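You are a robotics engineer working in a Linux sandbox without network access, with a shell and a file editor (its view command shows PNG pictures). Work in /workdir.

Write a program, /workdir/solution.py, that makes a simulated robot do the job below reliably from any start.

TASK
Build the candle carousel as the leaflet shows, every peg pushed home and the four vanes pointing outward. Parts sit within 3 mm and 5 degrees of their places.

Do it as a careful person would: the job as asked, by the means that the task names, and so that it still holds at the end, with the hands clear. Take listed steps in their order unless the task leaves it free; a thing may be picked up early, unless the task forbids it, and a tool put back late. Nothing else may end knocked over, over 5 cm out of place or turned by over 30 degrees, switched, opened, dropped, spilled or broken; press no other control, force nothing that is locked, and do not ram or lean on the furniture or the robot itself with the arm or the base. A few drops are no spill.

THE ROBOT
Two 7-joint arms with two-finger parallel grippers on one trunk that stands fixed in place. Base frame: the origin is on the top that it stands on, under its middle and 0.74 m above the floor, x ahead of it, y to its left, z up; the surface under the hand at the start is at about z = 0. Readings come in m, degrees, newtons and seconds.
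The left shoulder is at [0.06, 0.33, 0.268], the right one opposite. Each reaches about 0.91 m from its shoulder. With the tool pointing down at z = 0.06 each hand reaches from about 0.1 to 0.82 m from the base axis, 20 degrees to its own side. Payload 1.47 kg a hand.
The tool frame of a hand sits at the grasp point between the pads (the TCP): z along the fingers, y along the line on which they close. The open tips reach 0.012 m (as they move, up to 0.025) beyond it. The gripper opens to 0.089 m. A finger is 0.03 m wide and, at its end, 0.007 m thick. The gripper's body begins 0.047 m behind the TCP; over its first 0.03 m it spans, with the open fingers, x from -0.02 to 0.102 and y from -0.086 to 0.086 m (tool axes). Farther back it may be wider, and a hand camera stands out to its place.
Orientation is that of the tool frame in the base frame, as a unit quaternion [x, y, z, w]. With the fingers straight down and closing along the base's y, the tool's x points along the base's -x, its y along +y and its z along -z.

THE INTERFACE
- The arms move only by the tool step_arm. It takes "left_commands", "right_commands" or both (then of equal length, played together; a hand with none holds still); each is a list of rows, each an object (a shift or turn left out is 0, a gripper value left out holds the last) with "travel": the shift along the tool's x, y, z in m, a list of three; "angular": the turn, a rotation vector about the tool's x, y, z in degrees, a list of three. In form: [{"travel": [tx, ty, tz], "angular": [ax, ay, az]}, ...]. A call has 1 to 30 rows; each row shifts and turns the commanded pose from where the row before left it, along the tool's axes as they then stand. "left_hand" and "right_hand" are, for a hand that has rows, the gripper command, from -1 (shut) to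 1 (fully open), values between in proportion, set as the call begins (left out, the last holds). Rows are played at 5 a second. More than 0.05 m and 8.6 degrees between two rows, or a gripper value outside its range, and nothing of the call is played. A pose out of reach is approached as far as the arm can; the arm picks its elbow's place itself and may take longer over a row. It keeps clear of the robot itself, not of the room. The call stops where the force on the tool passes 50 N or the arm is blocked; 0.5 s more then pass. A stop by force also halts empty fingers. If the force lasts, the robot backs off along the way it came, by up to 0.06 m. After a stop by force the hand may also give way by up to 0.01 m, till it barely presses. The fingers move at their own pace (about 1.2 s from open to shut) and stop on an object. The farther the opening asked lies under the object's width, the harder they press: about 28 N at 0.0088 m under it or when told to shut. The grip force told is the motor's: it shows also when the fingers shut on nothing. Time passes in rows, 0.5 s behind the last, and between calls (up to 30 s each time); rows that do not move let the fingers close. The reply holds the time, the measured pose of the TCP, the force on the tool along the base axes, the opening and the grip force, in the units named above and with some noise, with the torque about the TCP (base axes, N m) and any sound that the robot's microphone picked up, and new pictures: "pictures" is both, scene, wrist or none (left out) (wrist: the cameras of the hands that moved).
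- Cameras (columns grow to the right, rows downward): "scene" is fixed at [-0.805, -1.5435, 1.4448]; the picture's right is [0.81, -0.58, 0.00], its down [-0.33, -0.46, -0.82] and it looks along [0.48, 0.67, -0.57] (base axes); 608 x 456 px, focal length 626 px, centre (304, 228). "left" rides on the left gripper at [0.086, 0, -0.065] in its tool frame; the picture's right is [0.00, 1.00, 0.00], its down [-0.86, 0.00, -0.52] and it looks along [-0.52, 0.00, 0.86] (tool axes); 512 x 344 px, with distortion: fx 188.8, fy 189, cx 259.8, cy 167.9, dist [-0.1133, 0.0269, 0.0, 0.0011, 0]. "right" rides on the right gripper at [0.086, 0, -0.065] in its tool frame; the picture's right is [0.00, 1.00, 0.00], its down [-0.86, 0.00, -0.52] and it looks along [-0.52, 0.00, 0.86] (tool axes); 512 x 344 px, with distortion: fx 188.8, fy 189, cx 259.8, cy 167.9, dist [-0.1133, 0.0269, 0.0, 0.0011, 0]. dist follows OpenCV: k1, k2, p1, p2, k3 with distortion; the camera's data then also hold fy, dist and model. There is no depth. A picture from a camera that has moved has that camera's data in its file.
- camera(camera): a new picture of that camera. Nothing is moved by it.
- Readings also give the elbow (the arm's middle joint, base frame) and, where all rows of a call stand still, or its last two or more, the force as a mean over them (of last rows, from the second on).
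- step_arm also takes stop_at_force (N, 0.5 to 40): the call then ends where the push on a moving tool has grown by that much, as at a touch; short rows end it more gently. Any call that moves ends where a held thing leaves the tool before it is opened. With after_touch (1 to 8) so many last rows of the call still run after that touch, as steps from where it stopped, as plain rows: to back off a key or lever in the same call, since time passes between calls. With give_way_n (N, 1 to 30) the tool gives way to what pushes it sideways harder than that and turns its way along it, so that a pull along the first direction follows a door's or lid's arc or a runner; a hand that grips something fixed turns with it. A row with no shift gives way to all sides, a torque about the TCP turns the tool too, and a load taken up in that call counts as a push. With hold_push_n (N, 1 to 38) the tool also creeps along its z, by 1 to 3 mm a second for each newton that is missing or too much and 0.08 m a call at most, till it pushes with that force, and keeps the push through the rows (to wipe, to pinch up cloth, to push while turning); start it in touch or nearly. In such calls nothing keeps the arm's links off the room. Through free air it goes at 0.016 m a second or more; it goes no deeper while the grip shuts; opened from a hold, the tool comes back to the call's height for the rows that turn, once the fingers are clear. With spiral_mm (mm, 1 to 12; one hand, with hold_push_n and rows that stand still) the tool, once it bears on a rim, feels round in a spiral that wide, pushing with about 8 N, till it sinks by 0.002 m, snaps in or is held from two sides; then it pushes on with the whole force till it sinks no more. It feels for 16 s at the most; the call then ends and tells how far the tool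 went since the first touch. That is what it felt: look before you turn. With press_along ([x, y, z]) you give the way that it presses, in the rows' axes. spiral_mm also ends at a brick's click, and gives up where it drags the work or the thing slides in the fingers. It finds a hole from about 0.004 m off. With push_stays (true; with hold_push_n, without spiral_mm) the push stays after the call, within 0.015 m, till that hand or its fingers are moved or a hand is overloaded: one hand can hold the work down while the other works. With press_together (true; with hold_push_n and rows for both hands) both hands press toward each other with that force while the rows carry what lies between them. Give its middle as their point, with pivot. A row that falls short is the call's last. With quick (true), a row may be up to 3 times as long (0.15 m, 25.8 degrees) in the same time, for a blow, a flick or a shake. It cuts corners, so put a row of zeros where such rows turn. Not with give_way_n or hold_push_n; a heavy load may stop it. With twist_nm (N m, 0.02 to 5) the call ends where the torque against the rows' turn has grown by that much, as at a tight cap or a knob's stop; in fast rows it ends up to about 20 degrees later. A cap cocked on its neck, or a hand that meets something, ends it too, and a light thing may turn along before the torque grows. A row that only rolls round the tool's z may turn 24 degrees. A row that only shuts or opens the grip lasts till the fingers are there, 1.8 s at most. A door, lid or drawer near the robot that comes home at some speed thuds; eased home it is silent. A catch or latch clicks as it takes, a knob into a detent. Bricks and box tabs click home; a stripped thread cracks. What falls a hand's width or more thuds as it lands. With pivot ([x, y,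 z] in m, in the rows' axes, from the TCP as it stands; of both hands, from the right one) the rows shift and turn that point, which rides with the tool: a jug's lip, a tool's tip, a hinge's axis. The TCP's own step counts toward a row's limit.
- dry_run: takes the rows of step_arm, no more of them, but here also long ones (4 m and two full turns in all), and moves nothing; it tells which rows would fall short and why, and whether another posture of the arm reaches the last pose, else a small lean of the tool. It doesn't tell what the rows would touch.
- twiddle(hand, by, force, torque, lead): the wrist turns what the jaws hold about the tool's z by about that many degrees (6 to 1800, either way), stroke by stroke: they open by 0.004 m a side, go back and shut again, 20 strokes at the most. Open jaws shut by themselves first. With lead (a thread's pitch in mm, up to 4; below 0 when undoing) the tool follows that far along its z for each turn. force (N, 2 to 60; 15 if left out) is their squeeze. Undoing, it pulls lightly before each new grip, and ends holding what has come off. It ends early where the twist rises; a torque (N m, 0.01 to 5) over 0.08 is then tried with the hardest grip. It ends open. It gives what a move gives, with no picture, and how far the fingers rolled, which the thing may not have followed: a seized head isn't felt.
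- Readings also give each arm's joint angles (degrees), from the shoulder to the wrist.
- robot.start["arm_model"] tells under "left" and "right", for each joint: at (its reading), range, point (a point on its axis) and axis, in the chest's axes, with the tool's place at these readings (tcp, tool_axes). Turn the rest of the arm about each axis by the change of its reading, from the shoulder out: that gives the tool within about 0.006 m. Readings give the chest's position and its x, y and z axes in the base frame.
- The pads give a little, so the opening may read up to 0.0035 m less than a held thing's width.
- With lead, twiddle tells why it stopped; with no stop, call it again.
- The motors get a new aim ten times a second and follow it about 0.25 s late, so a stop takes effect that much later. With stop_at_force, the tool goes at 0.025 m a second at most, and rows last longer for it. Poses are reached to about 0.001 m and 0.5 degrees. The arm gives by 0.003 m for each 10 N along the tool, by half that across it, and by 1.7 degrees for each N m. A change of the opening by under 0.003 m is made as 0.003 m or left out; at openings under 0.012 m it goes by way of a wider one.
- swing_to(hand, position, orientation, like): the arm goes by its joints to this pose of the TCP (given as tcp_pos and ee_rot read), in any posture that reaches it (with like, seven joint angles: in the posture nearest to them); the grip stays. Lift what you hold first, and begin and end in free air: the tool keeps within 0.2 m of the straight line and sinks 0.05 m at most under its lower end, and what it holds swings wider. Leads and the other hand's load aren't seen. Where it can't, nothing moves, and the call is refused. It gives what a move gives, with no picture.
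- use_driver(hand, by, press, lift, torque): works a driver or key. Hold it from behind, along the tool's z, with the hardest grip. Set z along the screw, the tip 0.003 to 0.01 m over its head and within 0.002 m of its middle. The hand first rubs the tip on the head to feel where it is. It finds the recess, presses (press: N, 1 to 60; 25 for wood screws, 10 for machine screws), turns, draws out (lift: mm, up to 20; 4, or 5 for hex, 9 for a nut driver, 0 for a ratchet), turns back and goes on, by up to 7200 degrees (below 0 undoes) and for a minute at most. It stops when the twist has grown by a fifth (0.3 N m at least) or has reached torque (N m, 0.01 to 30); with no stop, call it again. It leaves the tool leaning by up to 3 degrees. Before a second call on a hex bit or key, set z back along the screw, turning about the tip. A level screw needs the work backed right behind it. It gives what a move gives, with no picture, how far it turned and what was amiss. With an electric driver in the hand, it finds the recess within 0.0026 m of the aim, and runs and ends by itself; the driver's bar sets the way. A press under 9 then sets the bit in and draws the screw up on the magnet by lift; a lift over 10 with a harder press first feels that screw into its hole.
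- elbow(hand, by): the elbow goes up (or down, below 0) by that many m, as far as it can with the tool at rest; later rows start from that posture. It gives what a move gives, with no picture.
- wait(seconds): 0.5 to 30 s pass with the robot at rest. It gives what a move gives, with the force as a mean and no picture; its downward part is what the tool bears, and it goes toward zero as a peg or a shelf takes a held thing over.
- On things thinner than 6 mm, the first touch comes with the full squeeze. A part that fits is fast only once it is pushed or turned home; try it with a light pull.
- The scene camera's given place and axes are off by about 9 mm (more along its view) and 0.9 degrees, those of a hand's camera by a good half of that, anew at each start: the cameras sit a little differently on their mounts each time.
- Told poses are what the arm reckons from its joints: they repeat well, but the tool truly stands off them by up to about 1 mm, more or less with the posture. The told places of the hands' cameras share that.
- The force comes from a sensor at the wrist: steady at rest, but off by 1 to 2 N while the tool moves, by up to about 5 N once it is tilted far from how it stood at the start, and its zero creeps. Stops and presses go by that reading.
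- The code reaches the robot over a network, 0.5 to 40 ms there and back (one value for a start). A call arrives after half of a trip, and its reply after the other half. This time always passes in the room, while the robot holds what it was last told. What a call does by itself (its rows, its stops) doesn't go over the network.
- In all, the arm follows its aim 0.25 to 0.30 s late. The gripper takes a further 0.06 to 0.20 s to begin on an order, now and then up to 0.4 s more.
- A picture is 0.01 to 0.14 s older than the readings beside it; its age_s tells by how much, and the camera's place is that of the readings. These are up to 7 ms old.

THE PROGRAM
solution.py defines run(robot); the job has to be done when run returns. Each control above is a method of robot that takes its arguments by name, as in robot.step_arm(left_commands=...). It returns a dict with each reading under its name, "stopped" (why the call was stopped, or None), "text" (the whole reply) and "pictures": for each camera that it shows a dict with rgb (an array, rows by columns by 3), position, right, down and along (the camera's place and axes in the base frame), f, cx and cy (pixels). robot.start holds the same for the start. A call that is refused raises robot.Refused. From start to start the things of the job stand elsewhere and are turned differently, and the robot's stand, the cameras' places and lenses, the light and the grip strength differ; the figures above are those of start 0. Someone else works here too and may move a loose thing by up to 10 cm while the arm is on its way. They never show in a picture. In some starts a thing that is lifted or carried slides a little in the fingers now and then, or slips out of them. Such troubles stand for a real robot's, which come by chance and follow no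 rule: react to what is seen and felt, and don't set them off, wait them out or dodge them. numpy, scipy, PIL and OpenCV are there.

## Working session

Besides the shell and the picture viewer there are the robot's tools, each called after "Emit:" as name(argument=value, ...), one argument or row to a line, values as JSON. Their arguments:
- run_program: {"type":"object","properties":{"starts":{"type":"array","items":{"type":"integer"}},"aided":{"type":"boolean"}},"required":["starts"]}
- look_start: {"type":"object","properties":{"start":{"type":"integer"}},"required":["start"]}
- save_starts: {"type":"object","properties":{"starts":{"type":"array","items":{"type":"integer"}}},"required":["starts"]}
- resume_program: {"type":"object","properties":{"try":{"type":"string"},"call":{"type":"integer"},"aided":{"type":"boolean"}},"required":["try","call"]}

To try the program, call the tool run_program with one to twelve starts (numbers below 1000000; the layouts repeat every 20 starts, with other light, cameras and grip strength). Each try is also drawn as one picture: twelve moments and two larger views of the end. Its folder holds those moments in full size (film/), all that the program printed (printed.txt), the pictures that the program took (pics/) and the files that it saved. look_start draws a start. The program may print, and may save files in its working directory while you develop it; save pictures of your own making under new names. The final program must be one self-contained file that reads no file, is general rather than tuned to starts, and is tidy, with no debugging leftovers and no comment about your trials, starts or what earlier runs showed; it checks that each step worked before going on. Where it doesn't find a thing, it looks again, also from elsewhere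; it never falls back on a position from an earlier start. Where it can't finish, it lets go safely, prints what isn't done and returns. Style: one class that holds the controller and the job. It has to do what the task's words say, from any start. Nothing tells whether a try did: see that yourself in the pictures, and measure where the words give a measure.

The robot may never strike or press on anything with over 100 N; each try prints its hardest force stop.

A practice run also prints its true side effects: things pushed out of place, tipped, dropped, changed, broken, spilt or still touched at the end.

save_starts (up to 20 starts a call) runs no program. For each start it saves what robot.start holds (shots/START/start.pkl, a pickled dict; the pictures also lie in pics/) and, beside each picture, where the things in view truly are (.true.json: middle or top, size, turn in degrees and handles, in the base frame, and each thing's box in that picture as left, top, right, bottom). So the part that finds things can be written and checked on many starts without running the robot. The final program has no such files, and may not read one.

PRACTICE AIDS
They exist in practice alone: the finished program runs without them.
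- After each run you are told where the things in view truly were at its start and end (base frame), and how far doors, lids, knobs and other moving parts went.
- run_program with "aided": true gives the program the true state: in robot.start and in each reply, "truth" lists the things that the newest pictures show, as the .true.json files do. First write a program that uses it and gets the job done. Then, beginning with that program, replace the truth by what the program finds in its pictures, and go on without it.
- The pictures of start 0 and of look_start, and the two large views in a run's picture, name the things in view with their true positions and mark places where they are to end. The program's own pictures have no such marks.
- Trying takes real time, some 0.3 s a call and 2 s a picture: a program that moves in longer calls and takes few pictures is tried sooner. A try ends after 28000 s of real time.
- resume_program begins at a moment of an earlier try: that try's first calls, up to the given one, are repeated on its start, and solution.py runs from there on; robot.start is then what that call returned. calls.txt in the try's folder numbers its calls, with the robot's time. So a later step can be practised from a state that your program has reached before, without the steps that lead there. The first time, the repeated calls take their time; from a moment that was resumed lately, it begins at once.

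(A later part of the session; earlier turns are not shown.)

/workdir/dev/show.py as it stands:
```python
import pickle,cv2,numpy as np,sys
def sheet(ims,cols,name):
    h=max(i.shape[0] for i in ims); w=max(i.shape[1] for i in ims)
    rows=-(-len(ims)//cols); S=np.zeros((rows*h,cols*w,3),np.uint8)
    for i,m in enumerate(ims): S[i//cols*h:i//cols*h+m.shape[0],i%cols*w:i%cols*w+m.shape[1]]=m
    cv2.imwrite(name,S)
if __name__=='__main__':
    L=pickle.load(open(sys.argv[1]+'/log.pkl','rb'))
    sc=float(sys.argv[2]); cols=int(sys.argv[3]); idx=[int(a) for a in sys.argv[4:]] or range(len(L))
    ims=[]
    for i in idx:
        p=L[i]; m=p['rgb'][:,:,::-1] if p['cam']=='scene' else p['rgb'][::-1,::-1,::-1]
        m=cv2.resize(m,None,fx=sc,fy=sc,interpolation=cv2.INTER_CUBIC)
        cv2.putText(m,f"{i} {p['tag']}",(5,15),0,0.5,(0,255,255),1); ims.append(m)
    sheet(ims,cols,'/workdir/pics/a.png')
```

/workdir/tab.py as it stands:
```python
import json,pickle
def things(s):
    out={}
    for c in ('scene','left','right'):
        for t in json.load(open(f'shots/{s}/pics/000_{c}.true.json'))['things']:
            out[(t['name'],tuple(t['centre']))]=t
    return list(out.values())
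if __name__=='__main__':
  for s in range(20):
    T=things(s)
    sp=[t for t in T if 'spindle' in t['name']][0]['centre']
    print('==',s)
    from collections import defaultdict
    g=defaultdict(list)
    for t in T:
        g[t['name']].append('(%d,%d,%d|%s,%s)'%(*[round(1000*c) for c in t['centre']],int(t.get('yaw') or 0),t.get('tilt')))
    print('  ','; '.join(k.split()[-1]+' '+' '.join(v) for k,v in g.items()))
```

```bash
cd /workdir && cat dev/hook.py build.py && cat dev/lab.py && python3 tab.py
```

```text
import os,time,pickle,traceback,re
try:
    import threadpoolctl; threadpoolctl.threadpool_limits(1)
except Exception: pass
cv2.setNumThreads(1)
np.set_printoptions(precision=1,suppress=True,linewidth=200,floatmode='fixed')
LOG=open('log.txt','w',buffering=1); G=Record(t=0,truth={},views=[],depth=0,job=None,dry=0)
NAMES={'carousel base':'base','tree spindle':'spindle','turned pillar':'pillar','yoke bar':'yoke','rotor hub':'hub','wooden vane':'vane','carousel candle':'candle','parts board':'board'}
MID=dict(base=(0,0,15.5),spindle=(0,0,90),pillar=(0,0,69),yoke=(0,0,8),hub=(0,0,10),vane=(44,0,2.5),candle=(0,0,37.5),board=(0,0,14))
def log(*a): print('%6.1f %5.1f'%(G.t,time.process_time()),' '*G.depth,*a,file=LOG)
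def versus(t,pose=None):
    pose=t.pose if pose is None else pose
    c=carry(pose,MID[t.kind.name]); o=[x for x in G.truth or [] if NAMES.get(x['name'])==t.kind.name]
    s=f"{t.kind.name} {c.round().astype(int)} yaw {heading(pose[:3,0]):.0f} tilt {lean(pose):.1f}"
    if o:
        x=min(o,key=lambda x:np.linalg.norm(np.array(x['centre'])*1000-c)); s+=f" err {c-np.array(x['centre'])*1000} true {x.get('yaw') or 0:.0f}/{x.get('tilt') or 0:.1f}"
    return s+" sc %.2f n %.0f c %.2f"%(getattr(t,'score',-1),getattr(t,'shown',-1),getattr(t,'colour',-1))
def brief(p): 
    return f"{p[:3,3].round().astype(int)} yaw {heading(-p[:3,0]):.0f} tilt {180-lean(p):.0f}"
def snap(t): return dict(kind=t.kind.name,pose=t.pose,held=t.held,home=t.home)
def state(j): return dict(things=[snap(t) for t in j.things],surveyed=getattr(j.things[1],'surveyed',None) if j.things else None,surveys=j.surveys,hands=[dict(mount=h.mount,offset=h.offset,pose=h.pose,opening=h.opening,roll=h.roll,calibrated=h.calibrated,load=h.load and snap(h.load),site=getattr(h,'site',None),grasp=h.load and [g is h.grasp for g in h.load.kind.grasps].index(True)) for h in j.hands])
def unsnap(d):
    t=make_thing(KINDS[d['kind']],d['pose'],d['held']); t.home=d['home']; return t
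def restore(j,s):
    j.things=[unsnap(d) for d in s['things']]; j.surveys=s['surveys']
    if j.things: j.things[1].surveyed=s['surveyed']
    for h,d in zip(j.hands,s['hands']):
        h.mount,h.offset,h.calibrated,h.site=d['mount'],d['offset'],d['calibrated'],d['site']; h.pose=h.told@h.offset
        h.load=d['load'] and unsnap(d['load']); h.grasp=h.load and h.load.kind.grasps[d['grasp']]
class Spy:
    def __init__(s,r): s.r=r; s.start=r.start; s.Refused=r.Refused; s.n=0
    def __getattr__(s,name):
        def call(**kw):
            s.n+=1; rep=getattr(s.r,name)(**kw); G.t=rep.get('t',G.t); G.rep=rep
            if rep.get('truth'): G.truth=rep['truth']
            if name=='dry_run':
                G.dry+=1
                if 'every row' not in rep['text']: log('dry',rep['text'][:110].replace('\n',' '))
            else:
                o=[l for l in rep['text'].split('\n') if not(l.split(':')[0].split('_')[0] in('left','right','t','truth') or 'joints allow' in l or l.startswith(('chest','pictures','the force is')))]
                if o: log('NOTE',' | '.join(o)[:300])
            return rep
        return call
def wrapm(name,before=None,after=None):
    f=getattr(CarouselBuilder,name)
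    def g(self,*a,**k):
        if before: before(self,*a,**k)
        G.depth+=1
        try: r=f(self,*a,**k)
        except Exception as e:
            G.depth-=1
            if not getattr(e,'told',0): e.told=1; log('!!',name,repr(e))
            raise
        G.depth-=1
        if after: after(self,r,*a,**k)
        return r
    setattr(CarouselBuilder,name,g)
def after_look(j,v,h):
    p=G.rep['pictures'][h.name]; v.index=len(G.views)
    G.views.append(dict(png=cv2.imencode('.png',np.asarray(p['rgb']),[cv2.IMWRITE_PNG_COMPRESSION,1])[1],tool=v.tool,lens=v.lens,opening=v.opening,hand=j.hands.index(h) if 0 else int(h.side<0),state=state(j),truth=G.truth,call=j.robot.n)); log('look',v.index,h.name,brief(h.pose))
wrapm('look',after=after_look)
def after_survey(j,r):
    log('mounts',*[to_twist(inverse(MOUNT)@h.mount) for h in j.hands])
    for t in j.things: log('  ',versus(t),'HOME'*bool(t.home))
wrapm('survey',lambda j:log('survey'),after_survey)
def mark(j,what):
    log('==',what,'call',j.robot.n); G.marks[j.robot.n]=state(j)
G.marks={}
wrapm('pick',lambda j,k:mark(j,'pick '+k.name))
wrapm('deliver',lambda j,h:mark(j,'deliver '+h.name))
wrapm('plan_pick',after=lambda j,r,k:log('plan',r and (r.hand.name,brief(r.pose),'site',r.grasp.site.round().tolist(),'w',r.grasp.width,r.opening,'cost %.1f'%r.cost),'dry',G.dry))
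wrapm('seat',lambda j,h,p:log('seat',brief(p.pose),'cost %.1f'%p.cost),lambda j,r,h,p:log('seated',versus(j.things[-1])))
wrapm('plan_meeting',after=lambda j,r,g,t:log('meeting',r and (brief(r.pose),brief(r.pose@t.pose),'cost %.1f %.1f'%(r.cost,t.cost))))
wrapm('take',after=lambda j,r,h,t,p,o:log('took w %.1f'%h.opening,'F',h.force))
wrapm('set_down',lambda j,h:log('set_down'))
def b_load(j,h,v): G.was=h.load.pose
wrapm('sight_load',b_load,lambda j,r,h,v:log('load',versus(G.best,h.pose@h.load.pose),'moved',to_twist(shift(*-carry(G.was,h.site))@h.load.pose@inverse(G.was)@shift(*carry(G.was,h.site)))))
wrapm('sight_carousel',after=lambda j,r,*a:log('sight',' ; '.join(versus(t) for t in j.things if t.kind.name=='base' or t.home and t.kind.name in('spindle','hub'))))
def b_feed(j,h,goal,*a): G.trace=[]; G.goal=goal; G.f0=h.force
def a_feed(j,r,h,goal,*a): log('feed',r,' '.join(G.trace)); G.goal=None
G.goal=None
wrapm('feed',b_feed,a_feed)
_play=CarouselBuilder.play
def play(j,h,poses,rest=1,**k):
    r=_play(j,h,poses,rest,**k)
    if G.goal is not None:
        d=(h.pose-G.goal)[:3,3]; f=h.force-G.f0
        if np.abs(f).max()>.9: G.trace.append('(%.1f,%.1f,%.1f|%.1f,%.1f,%.1f)'%(*d,*f))
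    elif len(poses) and apart(h.pose,poses[-1])[0]>2: log('residual',apart(h.pose,poses[-1]))
    return r
CarouselBuilder.play=play
_conv=convincing
def convincing(t):
    r=_conv(t); G.best=t
    if t and hasattr(t,'kind') and not t.held and (G.depth<=2 and G.inpick or not r and t.colour>.4): log('seen' if r else 'unconvincing',versus(t))
    return r
G.inpick=0
wrapm('take',lambda j,*a:setattr(G,'inpick',1),lambda j,*a:setattr(G,'inpick',0))
def run(robot):
    global MOST_SETBACKS
    spy=Spy(robot); j=G.job=CarouselBuilder(spy); env=dict(globals(),j=j,spy=spy)
    try:
        for part in HOOK.split(';'):
            if part.startswith('most='): MOST_SETBACKS=int(part[5:])
            if part.startswith('from='):
                r,n=part[5:].split(':'); restore(j,pickle.load(open(f'/workdir/runs/{r}/views.pkl','rb'))[1][int(n)]); spy.n=int(n)
                sv=j.survey; j.survey=lambda: setattr(j,'survey',sv); rc=j.recover; j.recover=lambda: setattr(j,'recover',rc)
            if part.startswith('exec='): exec(open('/workdir/dev/'+part[5:]).read(),env)
        j.build()
    except Exception: traceback.print_exc(file=LOG); print(traceback.format_exc()[-600:])
    finally:
        log('end calls',spy.n,'views',len(G.views)); pickle.dump((G.views,G.marks),open('views.pkl','wb'))
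import glob,sys
s=''.join(open(f).read() for f in sorted(glob.glob('/workdir/src/[a-g]_*.py')))
if len(sys.argv)>1:
    s+=f"\n\nHOOK={sys.argv[1]!r}\nexec(compile(open('/workdir/dev/hook.py').read(),'hook.py','exec'))\n"
open('/workdir/solution.py','w').write(s); compile(s,'solution.py','exec'); print(len(s.split('\n')),'lines')
import os; os.environ['OMP_NUM_THREADS']='1'; os.environ['OPENBLAS_NUM_THREADS']='1'
import pickle,glob,time,json,sys
for f in sorted(glob.glob('/workdir/src/[a-f]*.py')): exec(compile(open(f).read(),f,'exec'))
from show import sheet
np.set_printoptions(precision=2,suppress=True,linewidth=170)
def load(run): return pickle.load(open('/workdir/runs/'+run+'/log.pkl','rb'))
def camrec(x=None):
    m=MOUNT.copy()
    if x is not None: m=shift(*x[:3])@m@from_twist(np.r_[0,0,0,x[3:]])
    return Record(mount=m)
def raw_view(p,cam):
    u,_,v=np.linalg.svd(np.array([p['right'],p['down'],p['along']]).T); T=np.eye(4); T[:3,:3]=u@v; T[:3,3]=np.array(p['position'])*1000
    return Record(image=p['rgb'].astype(np.float32)/255,rgb=p['rgb'],lens=(p['f'],p['fy'],p['cx'],p['cy'],*p['dist']),tool=T@inverse(MOUNT),slack=np.eye(4),camera=cam,opening=1000*p.get('width',.089),looks=read_colours(p['rgb']))
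COL=[(128,128,128),(255,255,255),(255,128,0),(0,255,255),(255,0,255),(0,255,0),(0,0,255),(0,200,255),(255,255,0),(255,0,128),(200,200,200),(50,50,50)]
def overlay(view,things,s=3,box=None,only=None,flip=True):
    m=cv2.resize(view.rgb[:,:,::-1],None,fx=s,fy=s,interpolation=cv2.INTER_CUBIC); allp=[]
    for k,t in enumerate(things):
        if only is not None and not any(t is o for o in only): continue
        e=visible_edges(view,things,k,5000)
        if not len(e.points): continue
        px=project(view,carry(in_camera(view,t),e.points)); allp.append(px)
        for p,w in zip(px,e.sides): cv2.circle(m,tuple(np.int32(((p+.5)*s-.5)*16)),12,(0,255,255) if w[0]!=w[1] else (255,0,255),-1,cv2.LINE_AA,4)
    if box=='auto' and allp:
        p=np.vstack(allp); box=(*np.maximum(p.min(0)-12,0),*(p.max(0)+12))
    if box is not None and box!='auto': b=np.int32(np.array(box)*s); m=m[b[1]:b[3],b[0]:b[2]]
    return m[::-1,::-1].copy() if flip else m

def paint(v):
    k=list(COLOURS); c=np.array([(0,0,0),(235,235,235),(170,110,60),(100,190,240),(30,50,130),(0,200,0),(0,0,255),(0,140,160),(255,120,255),(90,0,90),(0,0,0),(0,0,0)],float)
    return np.uint8(np.einsum('khw,kc->hwc',v.looks[k]/255,c[k]))[::-1,::-1].copy()

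NAMES={'carousel base':'base','tree spindle':'spindle','turned pillar':'pillar','yoke bar':'yoke','rotor hub':'hub','wooden vane':'vane','carousel candle':'candle','parts board':'board'}
MID=dict(base=(0,0,15.5),spindle=(0,0,90),pillar=(0,0,69),yoke=(0,0,8),hub=(0,0,10),vane=(44,0,2.5),candle=(0,0,37.5),board=(0,0,14))
def truths(L):
    out={}
    for p in L:
        for t in p['truth'] or []:
            if 'centre' in t: out[(t['name'],tuple(np.round(t['centre'],2)))]=t
    return list(out.values())
def versus(t,TR):
    c=carry(t.pose,MID[t.kind.name]); o=[x for x in TR if NAMES.get(x['name'])==t.kind.name]
    if not o: return 'no truth'
    x=min(o,key=lambda x:np.linalg.norm(np.array(x['centre'])*1000-c))
    return f"{t.kind.name} {c.round(0)} err {(c-np.array(x['centre'])*1000).round(1)} yaw {heading(t.pose[:3,0]):.0f}/{x['yaw']:.0f} tilt {lean(t.pose):.0f}/{x['tilt']:.0f} sc {t.score:.2f} n {t.shown:.0f}"
== 0
   base (275,-25,28|-90,0); spindle (320,115,102|-90,0); pillar (315,190,82|-90,0) (315,245,82|-90,0); bar (395,165,20|-90,0); hub (390,-140,22|-90,0); vane (55,-196,12|22,77) (275,-253,28|-90,3) (335,-253,28|-90,3) (395,-253,28|-90,3); candle (230,115,50|-90,0) (230,160,50|-90,0) (230,205,50|-90,0) (230,250,50|-90,0); leaflet (556,-207,133|-90,0); t-shirt (574,136,35|0,None)
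== 1
   base (234,-39,28|107,0); spindle (320,115,102|-90,0); pillar (315,190,82|-90,0) (315,245,82|-90,0); bar (395,165,20|-90,0); hub (402,-67,22|7,0); vane (173,-248,24|111,77) (275,-253,28|-90,3) (335,-253,28|-90,3) (395,-253,28|-90,3); candle (230,115,50|-90,0) (230,160,50|-90,0) (230,205,50|-90,0) (230,250,50|-90,0); t-shirt (574,136,35|0,None); leaflet (550,-225,133|-90,0)
== 2
   base (294,-14,28|-77,0); spindle (370,165,102|-90,0); pillar (365,240,82|-90,0) (365,295,82|-90,0); bar (445,215,20|-90,0); hub (440,-90,22|-90,0); vane (325,-203,28|-90,3) (385,-203,28|-90,3) (445,-203,28|-90,3); candle (280,165,50|-90,0) (280,210,50|-90,0) (280,255,50|-90,0) (280,300,50|-90,0); leaflet (603,-166,133|-90,0); t-shirt (624,186,35|0,None); board (340,25,14|-90,0)
== 3
   base (275,-25,28|-90,0); spindle (320,115,102|-90,0); pillar (315,190,82|-90,0) (315,245,82|-90,0); bar (400,130,20|-92,0); hub (339,-156,22|91,0); vane (162,-240,15|-40,15) (275,-253,28|-90,3) (335,-253,28|-90,3) (395,-253,28|-90,3); candle (230,115,50|-90,0) (230,160,50|-90,0) (230,205,50|-90,0) (230,250,50|-90,0); leaflet (550,-225,133|-90,0); board (290,-25,14|-90,0)
== 4
   base (325,25,28|-90,0); spindle (370,165,102|-90,0); pillar (365,240,82|-90,0) (365,295,82|-90,0); bar (460,182,20|75,0); hub (440,-90,22|-90,0); vane (162,-206,17|171,77) (325,-203,28|-90,3) (385,-203,28|-90,3) (339,-120,24|-174,77); candle (280,165,50|-90,0) (280,210,50|-90,0) (280,255,50|-90,0) (280,300,50|-90,0); leaflet (600,-175,133|-90,0); board (340,25,14|-90,0)
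== 5
   base (325,25,28|-90,0); spindle (370,165,102|-90,0); pillar (365,240,82|-90,0) (365,295,82|-90,0); bar (445,215,20|-90,0); hub (440,-90,22|-90,0); vane (134,-174,11|141,168) (325,-203,28|-90,3) (385,-203,28|-90,3) (445,-203,28|-90,3); candle (280,165,50|-90,0) (280,210,50|-90,0) (280,255,50|-90,0) (280,300,50|-90,0); leaflet (600,-175,133|-90,0); board (340,25,14|-90,0)
== 6
   base (275,-25,28|-90,0); spindle (320,115,102|-90,0); pillar (315,190,82|-90,0) (315,245,82|-90,0); bar (404,127,20|91,0); hub (390,-140,22|-90,0); vane (128,-231,13|-130,37) (275,-253,28|-90,3) (335,-253,28|-90,3) (395,-253,28|-90,3); candle (230,115,50|-90,0) (230,160,50|-90,0) (230,205,50|-90,0) (230,250,50|-90,0); leaflet (550,-225,133|-90,0); board (290,-25,14|-90,0)
== 7
   base (276,13,28|-35,0); spindle (345,183,102|-97,0); pillar (365,240,82|-90,0) (365,295,82|-90,0); bar (431,244,20|78,0); hub (440,-90,22|-90,0); vane (202,-210,15|-63,15) (325,-203,28|-90,3) (385,-203,28|-90,3) (445,-203,28|-90,3); candle (280,165,50|-90,0) (280,210,50|-90,0) (280,255,50|-90,0) (280,300,50|-90,0); leaflet (600,-175,133|-90,0); board (340,25,14|-90,0)
== 8
   base (325,25,28|-90,0); spindle (337,185,102|12,0); pillar (365,240,82|-90,0) (365,295,82|-90,0); bar (445,215,20|-90,0); hub (440,-90,22|-90,0); vane (227,-255,18|-171,29) (325,-203,28|-90,3) (385,-203,28|-90,3) (445,-203,28|-90,3); candle (280,165,50|-90,0) (280,210,50|-90,0) (280,255,50|-90,0) (280,300,50|-90,0); leaflet (606,-142,133|-91,0); t-shirt (624,186,35|0,None)
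== 9
   base (293,-14,28|89,0); spindle (431,7,102|110,0); pillar (365,240,82|-90,0) (365,295,82|-90,0); bar (426,198,20|-73,0); hub (440,-90,22|-90,0); vane (157,-198,7|-105,33) (325,-203,28|-90,3) (385,-203,28|-90,3) (445,-203,28|-90,3); candle (280,165,50|-90,0) (280,210,50|-90,0) (280,255,50|-90,0) (280,300,50|-90,0); leaflet (600,-175,133|-90,0); board (340,25,14|-90,0)
== 10
   base (325,25,28|-90,0); spindle (370,165,102|-90,0); pillar (365,240,82|-90,0) (365,295,82|-90,0); bar (445,215,20|-90,0); hub (440,-90,22|-90,0); vane (203,-172,15|-60,15) (325,-203,28|-90,3) (385,-203,28|-90,3) (445,-203,28|-90,3); candle (280,165,50|-90,0) (280,210,50|-90,0) (280,255,50|-90,0) (280,300,50|-90,0); leaflet (600,-175,133|-90,0); board (340,25,14|-90,0)
== 11
   base (304,-5,28|20,0); spindle (370,165,102|-90,0); pillar (365,240,82|-90,0) (365,295,82|-90,0); bar (445,215,20|-90,0); hub (469,89,22|-87,0); vane (213,-187,24|-94,77) (325,-203,28|-90,3) (385,-203,28|-90,3) (445,-203,28|-90,3); candle (280,165,50|-90,0) (280,210,50|-90,0) (280,255,50|-90,0) (280,300,50|-90,0); leaflet (600,-175,133|-90,0); t-shirt (624,186,35|0,None)
== 12
   base (325,25,28|-90,0); spindle (356,183,102|-176,0); pillar (365,240,82|-90,0) (365,295,82|-90,0); bar (465,134,20|94,0); hub (440,-90,22|-90,0); vane (180,-245,18|139,83) (324,-115,24|-180,77) (385,-203,28|-90,3) (445,-203,28|-90,3); candle (280,165,50|-90,0) (280,210,50|-90,0) (280,255,50|-90,0) (280,300,50|-90,0); leaflet (600,-175,133|-90,0); board (340,25,14|-90,0)
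== 13
   base (282,20,28|-98,0); spindle (347,169,102|-26,0); pillar (365,240,82|-90,0) (365,295,82|-90,0); bar (445,215,20|-90,0); hub (453,52,22|9,0); vane (216,-230,17|-156,26) (269,-134,24|-161,6) (385,-203,28|-90,3) (445,-203,28|-90,3); candle (280,165,50|-90,0) (280,210,50|-90,0) (280,255,50|-90,0) (280,300,50|-90,0); leaflet (600,-175,133|-90,0); board (340,25,14|-90,0)
== 14
   base (275,-25,28|-90,0); spindle (320,115,102|-90,0); pillar (315,190,82|-90,0) (315,245,82|-90,0); bar (428,100,20|93,0); hub (390,-140,22|-90,0); vane (189,-233,24|-19,6) (263,-138,24|-12,77) (335,-253,28|-90,3) (395,-253,28|-90,3); candle (230,115,50|-90,0) (230,160,50|-90,0) (230,205,50|-90,0) (230,250,50|-90,0); leaflet (550,-225,133|-90,0); t-shirt (574,136,35|0,None)
== 15
   base (325,25,28|-90,0); spindle (370,165,102|-90,0); pillar (365,240,82|-90,0) (365,295,82|-90,0); bar (445,215,20|-90,0); hub (327,-105,22|96,0); vane (216,-226,16|171,33) (325,-203,28|-90,3) (385,-203,28|-90,3) (445,-203,28|-90,3); candle (280,165,50|-90,0) (280,210,50|-90,0) (280,255,50|-90,0) (280,300,50|-90,0); board (340,25,14|-90,0); leaflet (600,-175,133|-90,0)
== 16
   base (325,25,28|-90,0); spindle (370,165,102|-90,0); pillar (365,240,82|-90,0) (365,295,82|-90,0); bar (445,215,20|-90,0); hub (440,-90,22|-90,0); vane (210,-251,16|-145,23) (325,-203,28|-90,3) (385,-203,28|-90,3) (445,-203,28|-90,3); candle (280,165,50|-90,0) (280,210,50|-90,0) (280,255,50|-90,0) (280,300,50|-90,0); t-shirt (624,186,35|0,None); board (340,25,14|-90,0)
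== 17
   base (250,-91,28|-94,0); spindle (286,122,102|-110,0); pillar (315,190,82|-90,0) (315,245,82|-90,0); bar (395,165,20|-90,0); hub (407,-48,22|91,0); vane (185,-283,24|121,77) (275,-253,28|-90,3) (335,-253,28|-90,3) (415,-231,24|83,7); candle (230,115,50|-90,0) (230,160,50|-90,0) (230,205,50|-90,0) (230,250,50|-90,0); t-shirt (574,136,35|0,None); leaflet (550,-225,133|-90,0)
== 18
   base (310,-10,28|-95,0); spindle (384,151,102|-90,0); pillar (379,226,82|-90,0) (379,281,82|-90,0); bar (459,201,20|-90,0); hub (471,-26,22|179,0); vane (176,-176,12|86,77) (339,-217,28|-90,4) (399,-217,28|-90,3) (459,-217,28|-90,3); candle (294,151,50|-90,0) (294,196,50|-90,0) (294,241,50|-90,0) (294,286,50|-90,0); leaflet (601,-175,133|-90,0); board (354,11,14|-90,0)
== 19
   base (305,-20,28|-1,0); spindle (370,165,102|-90,0); pillar (365,240,82|-90,0) (365,295,82|-90,0); bar (445,215,20|-90,0); hub (440,-90,22|-90,0); vane (231,-330,11|-170,168) (325,-203,28|-90,3) (385,-203,28|-90,3) (445,-203,28|-90,3); candle (280,165,50|-90,0) (280,210,50|-90,0) (280,255,50|-90,0) (280,300,50|-90,0); t-shirt (624,186,35|0,None); board (340,25,14|-90,0)
```

View /workdir/start0/pics/000_scene.png

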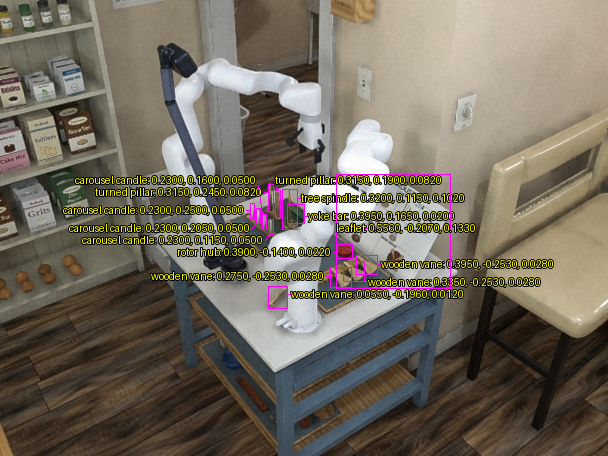

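Emit:
run_program(
  starts=[3,15],
  aided=true,
)

```text
start 3: the program ran to its end; ended at 266 s after 606 calls; force stops 0; side effects: carousel pillar is still touched; picture: runs/014_start3/film.png
truly, at the start (base frame, m): carousel base middle [0.275, -0.025, 0.028], turned -90.0 degrees; tree spindle middle [0.32, 0.115, 0.102], turned -90.0 degrees; turned pillar middle [0.315, 0.19, 0.082], turned -90.0 degrees; turned pillar middle [0.315, 0.245, 0.082], turned -90.0 degrees; yoke bar middle [0.4, 0.13, 0.02], turned -92.0 degrees; rotor hub middle [0.339, -0.156, 0.022], turned 91.0 degrees; wooden vane middle [0.162, -0.24, 0.015], turned -40.0 degrees; wooden vane middle [0.275, -0.253, 0.028], turned -90.0 degrees; wooden vane middle [0.335, -0.253, 0.028], turned -90.0 degrees; wooden vane middle [0.395, -0.253, 0.028], turned -90.0 degrees; carousel candle middle [0.23, 0.115, 0.05], turned -90.0 degrees; carousel candle middle [0.23, 0.16, 0.05], turned -90.0 degrees; carousel candle middle [0.23, 0.205, 0.05], turned -90.0 degrees; carousel candle middle [0.23, 0.25, 0.05], turned -90.0 degrees; leaflet middle [0.55, -0.225, 0.133], turned -90.0 degrees; parts board middle [0.29, -0.025, 0.014], turned -90.0 degrees
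truly, at the end (base frame, m): carousel base middle [0.275, -0.025, 0.028], turned -90.0 degrees; tree spindle middle [0.275, -0.025, 0.118], turned -105.0 degrees; turned pillar middle [0.237, 0.431, 0.343], turned -62.0 degrees; turned pillar middle [0.315, 0.245, 0.082], turned -90.0 degrees; yoke bar middle [0.4, 0.13, 0.02], turned -92.0 degrees; rotor hub middle [0.339, -0.156, 0.022], turned 91.0 degrees; wooden vane middle [0.162, -0.24, 0.015], turned -40.0 degrees; wooden vane middle [0.275, -0.253, 0.027], turned -90.0 degrees; wooden vane middle [0.335, -0.253, 0.027], turned -90.0 degrees; wooden vane middle [0.395, -0.253, 0.027], turned -90.0 degrees; carousel candle middle [0.23, 0.115, 0.05], turned -90.0 degrees; carousel candle middle [0.23, 0.16, 0.05], turned -90.0 degrees; carousel candle middle [0.23, 0.205, 0.05], turned -90.0 degrees; carousel candle middle [0.23, 0.25, 0.05], turned -90.0 degrees
Setback: no spindle is in sight that a hand can take.
Setback: the pillar is not seen in the fingers.
Not done: pillar, yoke, candle, hub, vane.

start 15: the program ran to its end; ended at 242 s after 159 calls; force stops 0; side effects: carousel pillar is still touched; picture: runs/014_start15/film.png
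truly, at the start (base frame, m): carousel base middle [0.325, 0.025, 0.028], turned -90.0 degrees; tree spindle middle [0.37, 0.165, 0.102], turned -90.0 degrees; turned pillar middle [0.365, 0.24, 0.082], turned -90.0 degrees; turned pillar middle [0.365, 0.295, 0.082], turned -90.0 degrees; yoke bar middle [0.445, 0.215, 0.02], turned -90.0 degrees; rotor hub middle [0.327, -0.105, 0.022], turned 96.0 degrees; wooden vane middle [0.216, -0.226, 0.016], turned 171.0 degrees; wooden vane middle [0.325, -0.203, 0.028], turned -90.0 degrees; wooden vane middle [0.385, -0.203, 0.028], turned -90.0 degrees; wooden vane middle [0.445, -0.203, 0.028], turned -90.0 degrees; carousel candle middle [0.28, 0.165, 0.05], turned -90.0 degrees; carousel candle middle [0.28, 0.21, 0.05], turned -90.0 degrees; carousel candle middle [0.28, 0.255, 0.05], turned -90.0 degrees; carousel candle middle [0.28, 0.3, 0.05], turned -90.0 degrees; parts board middle [0.34, 0.025, 0.014], turned -90.0 degrees; leaflet middle [0.6, -0.175, 0.133], turned -90.0 degrees
truly, at the end (base frame, m): carousel base middle [0.325, 0.025, 0.028], turned -90.0 degrees; tree spindle middle [0.325, 0.025, 0.118], turned -120.0 degrees; turned pillar middle [0.236, 0.432, 0.343], turned -81.0 degrees; turned pillar middle [0.365, 0.295, 0.082], turned -90.0 degrees; yoke bar middle [0.445, 0.215, 0.02], turned -90.0 degrees; rotor hub middle [0.327, -0.105, 0.022], turned 96.0 degrees; wooden vane middle [0.216, -0.226, 0.016], turned 171.0 degrees; wooden vane middle [0.325, -0.203, 0.027], turned -90.0 degrees; wooden vane middle [0.385, -0.203, 0.027], turned -90.0 degrees; wooden vane middle [0.445, -0.203, 0.027], turned -90.0 degrees; carousel candle middle [0.28, 0.165, 0.05], turned -90.0 degrees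; carousel candle middle [0.28, 0.21, 0.05], turned -90.0 degrees; carousel candle middle [0.28, 0.255, 0.05], turned -90.0 degrees; carousel candle middle [0.28, 0.3, 0.05], turned -90.0 degrees
Setback: the pillar is not seen in the fingers.
Setback: the pillar is not seen in the fingers.
Not done: pillar, yoke, candle, hub, vane.
```

```bash
cd /workdir && cut -c1-230 runs/014_start15/log.txt
```

```text
   1.0   0.5  survey
   9.8   0.6   look 0 left [295 169 270] yaw -0 tilt 15
  14.1   0.7   look 1 left [300  66 270] yaw 90 tilt 15
  19.4   0.7   look 2 left [263 199 270] yaw 180 tilt 15
  24.8   0.8   look 3 left [330 163 269] yaw -90 tilt 15
  38.2   0.9   look 4 right [ 295 -171  270] yaw 0 tilt 15
  42.6   0.9   look 5 right [302 -66 270] yaw -90 tilt 15
  47.0   1.0   look 6 right [ 265 -199  270] yaw 180 tilt 15
  51.3   1.1   look 7 right [ 331 -163  269] yaw 90 tilt 15
  51.3  21.5  mounts [ 0.2 -1.7 -0.9  0.2 -0.2  0.0] [-0.3  2.2 -3.6  0.0 -0.1  0.2]
  51.3  21.5     board [341  24  14] yaw -0 tilt 0.0 err [ 0.9 -0.8  0.0] true -90/0.0 sc 0.72 n 6212 c -1.00 
  51.3  21.5     base [326  24  28] yaw -90 tilt 0.3 err [ 0.8 -0.8  0.4] true -90/0.0 sc 0.71 n 3068 c 0.86 
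  51.3  21.5     candle [281 164  50] yaw -0 tilt 0.2 err [ 0.7 -0.8 -0.2] true -90/0.0 sc 0.75 n 107 c 0.79 
  51.3  21.5     candle [281 209  50] yaw -0 tilt 0.6 err [ 0.7 -0.6 -0.0] true -90/0.0 sc 0.77 n 96 c 0.85 
  51.3  21.5     candle [281 254  50] yaw -0 tilt 0.2 err [ 0.6 -0.5 -0.5] true -90/0.0 sc 0.79 n 78 c 0.85 
  51.3  21.5     candle [280 300  50] yaw -0 tilt 0.3 err [ 0.5 -0.4 -0.4] true -90/0.0 sc 0.75 n 88 c 0.78 
  51.3  21.5     vane [ 326 -204   29] yaw -90 tilt 2.7 err [ 0.7 -0.6  0.8] true -90/3.0 sc 0.90 n 258 c 0.91 
  51.3  21.5     vane [ 386 -203   29] yaw -90 tilt 2.5 err [ 1.0 -0.5  0.8] true -90/3.0 sc 0.91 n 296 c 0.93 
  51.3  21.5     vane [ 446 -203   29] yaw -90 tilt 2.3 err [ 1.2 -0.5  0.9] true -90/3.0 sc 0.86 n 268 c 0.93 
  51.3  21.5     spindle [371 165 103] yaw -90 tilt 0.1 err [ 0.7 -0.5  0.6] true -90/0.0 sc 0.73 n 621 c 0.72 
  51.3  21.5     pillar [365 239  82] yaw -0 tilt 0.1 err [ 0.4 -0.7  0.4] true -90/0.0 sc 0.62 n 215 c 0.95 
  51.3  21.5     pillar [366 294  82] yaw -0 tilt 0.2 err [ 0.6 -0.6  0.3] true -90/0.0 sc 0.66 n 196 c 0.96 
  51.3  21.5     hub [ 328 -106   24] yaw -84 tilt 0.9 err [ 0.9 -1.0  1.5] true 96/0.0 sc 0.72 n 541 c 0.83 
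  51.3  21.5     yoke [446 215  20] yaw 90 tilt 0.5 err [ 1.3 -0.2  0.3] true -90/0.0 sc 0.78 n 443 c 0.92 
  51.3  21.5     vane [ 217 -227   18] yaw 171 tilt 33.8 err [ 1.0 -1.5  1.9] true 171/33.0 sc 0.80 n 327 c 0.89 
  51.3  21.5  == pick spindle call 25
  51.3  22.3    dry left hand would fall short: row 4, 5, 6, 7, 8 (row 4: the arm would meet the other arm; short by 0.024 m and 4
  51.3  22.3    dry left hand would fall short: row 5, 6, 7, 8 (row 5: the arm would meet the other arm; short by 0.137 m and 0.0 
  51.3  22.4    dry left hand would fall short: row 4, 5, 6, 7, 8 (row 4: the arm would meet the other arm; short by 0.037 m and 5
  51.3  22.5    dry left hand would fall short: row 4, 5, 6, 7, 8 (row 4: the arm would meet the other arm; short by 0.024 m and 4
  51.3  22.5    dry left hand would fall short: row 5, 6, 7, 8 (row 5: the arm would meet the other arm; short by 0.137 m and 0.0 
  51.3  22.5    dry left hand would fall short: row 4, 5, 6, 7, 8 (row 4: the arm would meet the other arm; short by 0.037 m and 5
  51.3  23.8    dry left hand would fall short: row 4, 5, 6, 7, 8 (row 4: the arm would meet the other arm; short by 0.024 m and 4
  51.3  23.8    dry left hand would fall short: row 5, 6, 7, 8 (row 5: the arm would meet the other arm; short by 0.136 m and 0.0 
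  51.3  23.9    dry left hand would fall short: row 4, 5, 6, 7, 8 (row 4: the arm would meet the other arm; short by 0.039 m and 5
  51.3  24.0    dry left hand would fall short: row 4, 5, 6, 7, 8 (row 4: the arm would meet the other arm; short by 0.024 m and 4
  51.3  24.0    dry left hand would fall short: row 5, 6, 7, 8 (row 5: the arm would meet the other arm; short by 0.136 m and 0.0 
  51.3  24.1    dry left hand would fall short: row 4, 5, 6, 7, 8 (row 4: the arm would meet the other arm; short by 0.039 m and 5
  51.3  26.0   plan ('left', '[371 165 172] yaw 150 tilt 0', 'site', [0, 0, 143], 'w', 7.8, 25.8, 'cost 3.3') dry 31
  92.0  26.1     look 8 left [371 165 232] yaw 150 tilt 0
 109.0  26.2    took w 8.2 F [0.3 0.0 0.4]
 112.3  26.3  == deliver left call 77
 113.1  26.3   look 9 left [369 163 231] yaw 150 tilt 1
 113.1  26.4   load spindle [369 163 163] yaw -90 tilt 0.6 err [ 0.3 -1.6  1.2] true -90/0.0 sc 0.76 n 197 c 0.73 moved [-0.6  0.6 -1.1  0.1  0.1  0.4]
 113.1  26.4   seat [327  25 187] yaw 120 tilt 0 cost 0.2
 116.8  26.5    look 10 left [327  25 211] yaw 120 tilt 0
 116.8  26.6    load spindle [326  25 143] yaw -120 tilt 0.3 err [-0.3 -1.3  2.0] true -120/1.0 sc 0.81 n 197 c 0.77 moved [ 0.4  0.0 -0.0  0.0 -0.1 -0.1]
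 116.8  26.7    sight base [325  23  29] yaw -90 tilt 0.2 err [-0.0 -1.6  0.6] true -90/0.0 sc 0.73 n 463 c 0.86
 133.0  26.7    feed True (-0.1,0.1,0.8|-0.1,0.1,1.7) (-0.0,-0.3,0.7|-0.5,0.5,4.6) (0.3,-1.3,0.8|-0.6,0.3,7.8) (0.2,-0.2,0.5|0.0,-0.4,4.2)
 139.5  26.8    look 11 left [326  25 245] yaw 120 tilt 0
 139.5  26.9    sight base [325  24  29] yaw -90 tilt 0.3 err [ 0.3 -1.5  0.6] true -90/0.0 sc 0.71 n 450 c 0.86
 139.5  27.1   seated spindle [325  24 119] yaw -120 tilt 0.2 err [ 0.1 -1.3  1.1] true -120/0.0 sc 0.82 n 176 c 0.84
 139.5  27.1  == pick pillar call 100
 139.5  31.1   plan ('left', '[367 237 131] yaw 120 tilt 15', 'site', [0, 0, 108], 'w', 16, 34, 'cost 2.3') dry 41
 152.0  31.2     look 12 left [375 223 189] yaw 120 tilt 15
 169.1  31.3    took w 15.6 F [ 0.7 -0.1  0.8]
 172.4  31.4  == deliver left call 129
 173.1  31.4   look 13 left [366 236 192] yaw 120 tilt 15
 173.1  32.2   load pillar [361 244 126] yaw 0 tilt 4.3 err [ -3.6   4.6 -16.0] true -90/0.0 sc 0.46 n 125 c 0.79 moved [ 1.1  0.1 17.5 -0.2 -4.7  0.1]
 173.1  32.3   seat [327  78 165] yaw -105 tilt 11 cost -1.8
 181.6  32.4    look 14 left [327  77 191] yaw -105 tilt 10
 181.6  33.6    !! sight_load RuntimeError('the pillar is not seen in the fingers')
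 185.6  33.6  survey
 191.3  33.6   residual [2.6 0.4]
 198.1  33.7   look 15 right [ 248 -107  269] yaw -45 tilt 15
 202.5  33.7   look 16 right [ 255 -196  270] yaw -135 tilt 15
 207.6  33.8   look 17 right [327 -61 270] yaw 145 tilt 15
 211.6  33.8   look 18 right [ 254 -198  270] yaw 70 tilt 15
 211.6  38.9   unconvincing candle [450 443  34] yaw -113 tilt 74.4 err [170.3 142.9 -15.5] true -90/0.0 sc 0.25 n 30 c 0.71
 211.6  38.9  mounts [ 0.2 -1.7 -0.9  0.2 -0.2  0.0] [-0.3  2.2 -3.6  0.0 -0.1  0.2]
 211.6  38.9     board [341  25  14] yaw -0 tilt 0.0 err [ 0.9 -0.2  0.0] true -90/0.0 sc 0.82 n 3117 c -1.00 
 211.6  38.9     base [326  25  28] yaw -90 tilt 0.2 err [1.0 0.1 0.1] true -90/0.0 sc 0.75 n 1331 c 0.88 
 211.6  38.9     candle [281 166  50] yaw 0 tilt 0.4 err [ 0.8  0.5 -0.0] true -90/0.0 sc 0.75 n 107 c 0.79 
 211.6  38.9     candle [281 210  50] yaw -0 tilt 0.7 err [0.7 0.2 0.1] true -90/0.0 sc 0.77 n 96 c 0.85 
 211.6  38.9     vane [ 326 -203   29] yaw -90 tilt 4.4 err [ 0.8 -0.2  1.6] true -90/5.0 sc 0.90 n 258 c 0.91 
 211.6  38.9     vane [ 386 -203   28] yaw -90 tilt 4.2 err [ 1.0 -0.2  1.5] true -90/5.0 sc 0.91 n 296 c 0.93 
 211.6  38.9     vane [ 446 -203   29] yaw -91 tilt 3.8 err [ 1.1 -0.1  1.5] true -90/5.0 sc 0.86 n 268 c 0.93 
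 211.6  38.9     pillar [366 296  83] yaw -0 tilt 0.1 err [0.9 0.7 0.6] true -90/0.0 sc 0.66 n 196 c 0.96 
 211.6  38.9     hub [ 328 -105   23] yaw -84 tilt 0.6 err [ 0.9 -0.3  1.0] true 96/0.0 sc 0.72 n 541 c 0.83 
 211.6  38.9     yoke [446 216  20] yaw 90 tilt 0.4 err [1.2 0.9 0.2] true -90/0.0 sc 0.78 n 443 c 0.92 
 211.6  38.9     vane [ 217 -227   18] yaw 171 tilt 34.0 err [ 0.9 -1.0  2.0] true 171/33.0 sc 0.80 n 327 c 0.89 
 211.6  38.9     spindle [326  25 119] yaw -120 tilt 0.1 err [ 1.0 -0.0  0.7] true -120/0.0 sc 0.84 n 509 c 0.84 HOME
 211.6  38.9  == deliver left call 149
 224.4  39.0   look 19 left [231 439 391] yaw 130 tilt 0
 224.4  39.4   load pillar [237 430 337] yaw 11 tilt 13.1 err [ 0.1 -0.5 -5.8] true -81/15.0 sc 0.65 n 140 c 0.80 moved [  0.0   0.2 -11.5   0.3   2.6  -0.0]
 224.4  39.5   seat [326  78 153] yaw -90 tilt 13 cost -1.4
 232.8  39.6    look 20 left [326  78 180] yaw -90 tilt 13
 232.8  40.6    !! sight_load RuntimeError('the pillar is not seen in the fingers')
 242.0  40.6  end calls 159 views 21
```

```bash
cd /workdir && grep -v ' dry ' runs/014_start3/log.txt | cut -c1-230 | head -90; grep -c ' dry ' runs/014_start3/log.txt;  grep ' dry ' runs/014_start3/log.txt | head -5
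```

```text
   0.0   0.5  survey
   8.8   0.6   look 0 left [295 170 269] yaw 0 tilt 15
  13.2   0.6   look 1 left [299  67 270] yaw 90 tilt 15
  17.5   0.7   look 2 left [263 200 270] yaw 180 tilt 15
  21.8   0.7   look 3 left [329 165 270] yaw -90 tilt 15
  36.2   0.8   look 4 right [ 295 -171  270] yaw 0 tilt 15
  40.5   0.9   look 5 right [301 -68 270] yaw -90 tilt 15
  44.8   1.0   look 6 right [ 265 -202  270] yaw 180 tilt 15
  49.1   1.0   look 7 right [ 331 -165  271] yaw 90 tilt 15
  49.1  21.4  mounts [-3.8 -6.2  8.2  0.2  0.2  0.2] [-2.4  1.4  0.3 -0.1  0.0 -0.1]
  49.1  21.4     board [290 -26  14] yaw -0 tilt 0.0 err [-0.3 -1.0  0.0] true -90/0.0 sc 0.72 n 6364 c -1.00 
  49.1  21.4     base [275 -26  28] yaw -90 tilt 0.0 err [-0.4 -1.0  0.1] true -90/0.0 sc 0.74 n 3172 c 0.90 
  49.1  21.4     candle [230 114  50] yaw -0 tilt 0.6 err [-0.4 -0.8 -0.2] true -90/0.0 sc 0.85 n 127 c 0.83 
  49.1  21.4     candle [230 159  50] yaw -0 tilt 0.2 err [-0.3 -0.7 -0.2] true -90/0.0 sc 0.81 n 110 c 0.82 
  49.1  21.4     candle [230 204  50] yaw -0 tilt 0.3 err [-0.3 -0.7 -0.3] true -90/0.0 sc 0.75 n 115 c 0.82 
  49.1  21.4     candle [230 249  50] yaw -0 tilt 0.5 err [-0.4 -0.7 -0.2] true -90/0.0 sc 0.70 n 100 c 0.82 
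  49.1  21.4     vane [ 274 -254   29] yaw -90 tilt 3.1 err [-0.5 -0.8  0.7] true -90/3.0 sc 0.87 n 265 c 0.91 
  49.1  21.4     vane [ 335 -254   29] yaw -90 tilt 2.8 err [-0.4 -0.8  0.7] true -90/3.0 sc 0.89 n 266 c 0.92 
  49.1  21.4     vane [ 395 -254   29] yaw -90 tilt 2.4 err [-0.2 -0.6  0.6] true -90/3.0 sc 0.90 n 308 c 0.92 
  49.1  21.4     spindle [320 114 102] yaw -90 tilt 0.1 err [-0.3 -0.6  0.4] true -90/0.0 sc 0.76 n 649 c 0.76 
  49.1  21.4     pillar [315 189  83] yaw -0 tilt 0.1 err [-0.2 -0.7  0.6] true -90/0.0 sc 0.64 n 213 c 0.95 
  49.1  21.4     pillar [315 244  83] yaw -0 tilt 0.1 err [-0.3 -0.5  0.7] true -90/0.0 sc 0.63 n 193 c 0.94 
  49.1  21.4     hub [ 339 -157   23] yaw -179 tilt 1.3 err [-0.2 -1.2  0.9] true 91/0.0 sc 0.81 n 523 c 0.90 
  49.1  21.4     yoke [400 129  21] yaw -92 tilt 1.9 err [-0.0 -0.7  0.6] true -92/0.0 sc 0.76 n 484 c 0.93 
  49.1  21.4     vane [ 162 -241   16] yaw -40 tilt 13.7 err [-0.2 -0.8  1.3] true -40/15.0 sc 0.81 n 290 c 0.89 
  49.1  21.4  == pick spindle call 23
  49.1  44.8  !! pick RuntimeError('no spindle is in sight that a hand can take')
  94.9  44.8  survey
 106.8  44.9   look 8 left [245 106 270] yaw 45 tilt 15
 111.1  45.0   look 9 left [252 197 270] yaw 135 tilt 15
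 115.1  45.0   look 10 left [325  63 270] yaw -145 tilt 15
 119.0  45.1   look 11 left [252 198 270] yaw -70 tilt 15
 131.5  45.1   look 12 right [ 247 -110  269] yaw -45 tilt 15
 135.8  45.2   look 13 right [ 255 -199  271] yaw -135 tilt 15
 139.9  45.3   look 14 right [327 -64 270] yaw 145 tilt 15
 144.7  45.3   look 15 right [ 255 -199  270] yaw 70 tilt 15
 144.7  50.8  mounts [-3.8 -6.2  8.2  0.2  0.2  0.2] [-2.4  1.4  0.3 -0.1  0.0 -0.1]
 144.7  50.8     board [290 -26  14] yaw -0 tilt 0.0 err [-0.3 -1.0  0.0] true -90/0.0 sc 0.80 n 6136 c -1.00 
 144.7  50.8     base [275 -26  28] yaw -90 tilt 0.1 err [-0.3 -1.0  0.1] true -90/0.0 sc 0.75 n 3278 c 0.88 
 144.7  50.8     candle [230 114  50] yaw -0 tilt 0.2 err [-0.5 -0.6  0.1] true -90/0.0 sc 0.85 n 127 c 0.83 
 144.7  50.8     candle [230 159  50] yaw -0 tilt 0.2 err [-0.4 -0.6  0.2] true -90/0.0 sc 0.81 n 110 c 0.82 
 144.7  50.8     candle [230 205  50] yaw -0 tilt 0.1 err [-0.4 -0.5 -0.1] true -90/0.0 sc 0.75 n 115 c 0.82 
 144.7  50.8     candle [230 250  50] yaw -0 tilt 0.1 err [-0.4 -0.5 -0.3] true -90/0.0 sc 0.70 n 100 c 0.82 
 144.7  50.8     vane [ 275 -254   29] yaw -90 tilt 3.1 err [-0.5 -0.9  1.0] true -90/3.0 sc 0.87 n 265 c 0.91 
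 144.7  50.8     vane [ 335 -254   29] yaw -90 tilt 3.2 err [-0.3 -0.7  0.9] true -90/3.0 sc 0.89 n 266 c 0.92 
 144.7  50.8     vane [ 395 -254   29] yaw -90 tilt 3.0 err [-0.1 -0.7  1.0] true -90/3.0 sc 0.90 n 308 c 0.92 
 144.7  50.8     spindle [320 114 103] yaw -90 tilt 0.0 err [-0.1 -0.7  0.5] true -90/0.0 sc 0.76 n 649 c 0.76 
 144.7  50.8     pillar [315 189  83] yaw -0 tilt 0.1 err [-0.2 -0.7  1.0] true -90/0.0 sc 0.64 n 213 c 0.95 
 144.7  50.8     pillar [315 245  83] yaw -0 tilt 0.2 err [-0.3 -0.4  0.7] true -90/0.0 sc 0.63 n 193 c 0.94 
 144.7  50.8     hub [ 339 -157   23] yaw -179 tilt 0.8 err [-0.1 -1.3  0.7] true 91/0.0 sc 0.81 n 523 c 0.90 
 144.7  50.8     yoke [400 129  21] yaw -92 tilt 0.1 err [ 0.1 -0.6  0.6] true -92/0.0 sc 0.76 n 484 c 0.93 
 144.7  50.8     vane [ 162 -241   17] yaw -40 tilt 13.8 err [-0.1 -0.9  1.7] true -40/15.0 sc 0.81 n 290 c 0.89 
 144.7  50.8  == pick spindle call 473
 170.7  54.9     look 16 left [319 115 231] yaw 120 tilt 0
 187.3  55.1    took w 7.9 F [ 0.1 -0.5  0.0]
 190.7  55.1  == deliver left call 546
 191.4  55.1   look 17 left [319 115 231] yaw 120 tilt 0
 191.4  55.2   load spindle [319 115 163] yaw -90 tilt 0.6 err [-0.7  0.0  0.8] true -90/0.0 sc 0.78 n 225 c 0.77 moved [-0.4  0.3 -0.6 -0.2  0.6 -0.1]
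 191.4  55.2   seat [275 -26 187] yaw 105 tilt 1 cost 0.2
 195.0  55.3    look 18 left [276 -26 211] yaw 104 tilt 1
 195.0  55.4    load spindle [275 -26 143] yaw -105 tilt 0.6 err [-0.8 -0.9  1.5] true -105/0.0 sc 0.78 n 237 c 0.78 moved [ 0.4  0.7 -0.3  0.5 -0.1  0.1]
 195.0  55.5    sight base [275 -26  28] yaw -90 tilt 0.0 err [-0.5 -0.7 -0.0] true -90/0.0 sc 0.73 n 450 c 0.88
 209.8  55.5    feed True (0.5,-0.5,1.0|-0.3,-0.2,2.2) (0.5,-0.7,1.0|-0.2,0.3,6.2) (0.3,-0.5,1.0|0.0,-0.2,4.4)
 216.1  55.6    look 19 left [276 -26 246] yaw 105 tilt 1
 216.1  55.7    sight base [275 -26  28] yaw -90 tilt 0.0 err [-0.4 -0.7  0.0] true -90/0.0 sc 0.73 n 459 c 0.88
 216.1  55.9   seated spindle [275 -26 119] yaw -105 tilt 0.1 err [-0.4 -0.7  0.6] true -105/0.0 sc 0.83 n 193 c 0.85
 216.1  55.9  == pick pillar call 568
 227.2  59.0     look 20 left [315 171 190] yaw 90 tilt 15
 243.8  59.1    took w 15.6 F [0.2 0.5 0.1]
 247.3  59.1  == deliver left call 597
 248.0  59.2   look 21 left [314 188 192] yaw 90 tilt 15
 248.0  60.4   load pillar [313 197 127] yaw 0 tilt 4.0 err [ -0.8   6.3 -15.3] true -90/0.0 sc 0.43 n 111 c 0.82 moved [-0.1  0.8 17.1  0.1 -4.2 -0.3]
 248.0  60.4   seat [275  29 164] yaw -106 tilt 11 cost -0.9
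 257.5  60.6    look 22 left [274  29 190] yaw -106 tilt 10
 257.5  61.8    !! sight_load RuntimeError('the pillar is not seen in the fingers')
 266.0  61.8  end calls 606 views 23
431
  49.1  21.6    dry left hand would fall short: row 4, 5, 6, 7, 8 (row 4: the arm would meet the other arm; short by 0.065 m and 3
  49.1  21.6    dry left hand would fall short: row 4, 5, 6, 7, 8 (row 4: the arm would meet the other arm; short by 0.058 m and 1
  49.1  21.6    dry left hand would fall short: row 4, 5, 6, 8 (row 4: the arm would meet the other arm; short by 0.066 m and 5.0 
  49.1  21.7    dry left hand would fall short: row 4, 5, 8 (row 4: the arm would meet the other arm; short by 0.046 m and 0.0 deg
  49.1  21.7    dry left hand would fall short: row 4, 5 (row 4: the arm would meet the other arm; short by 0.066 m and 8.0 degree
```

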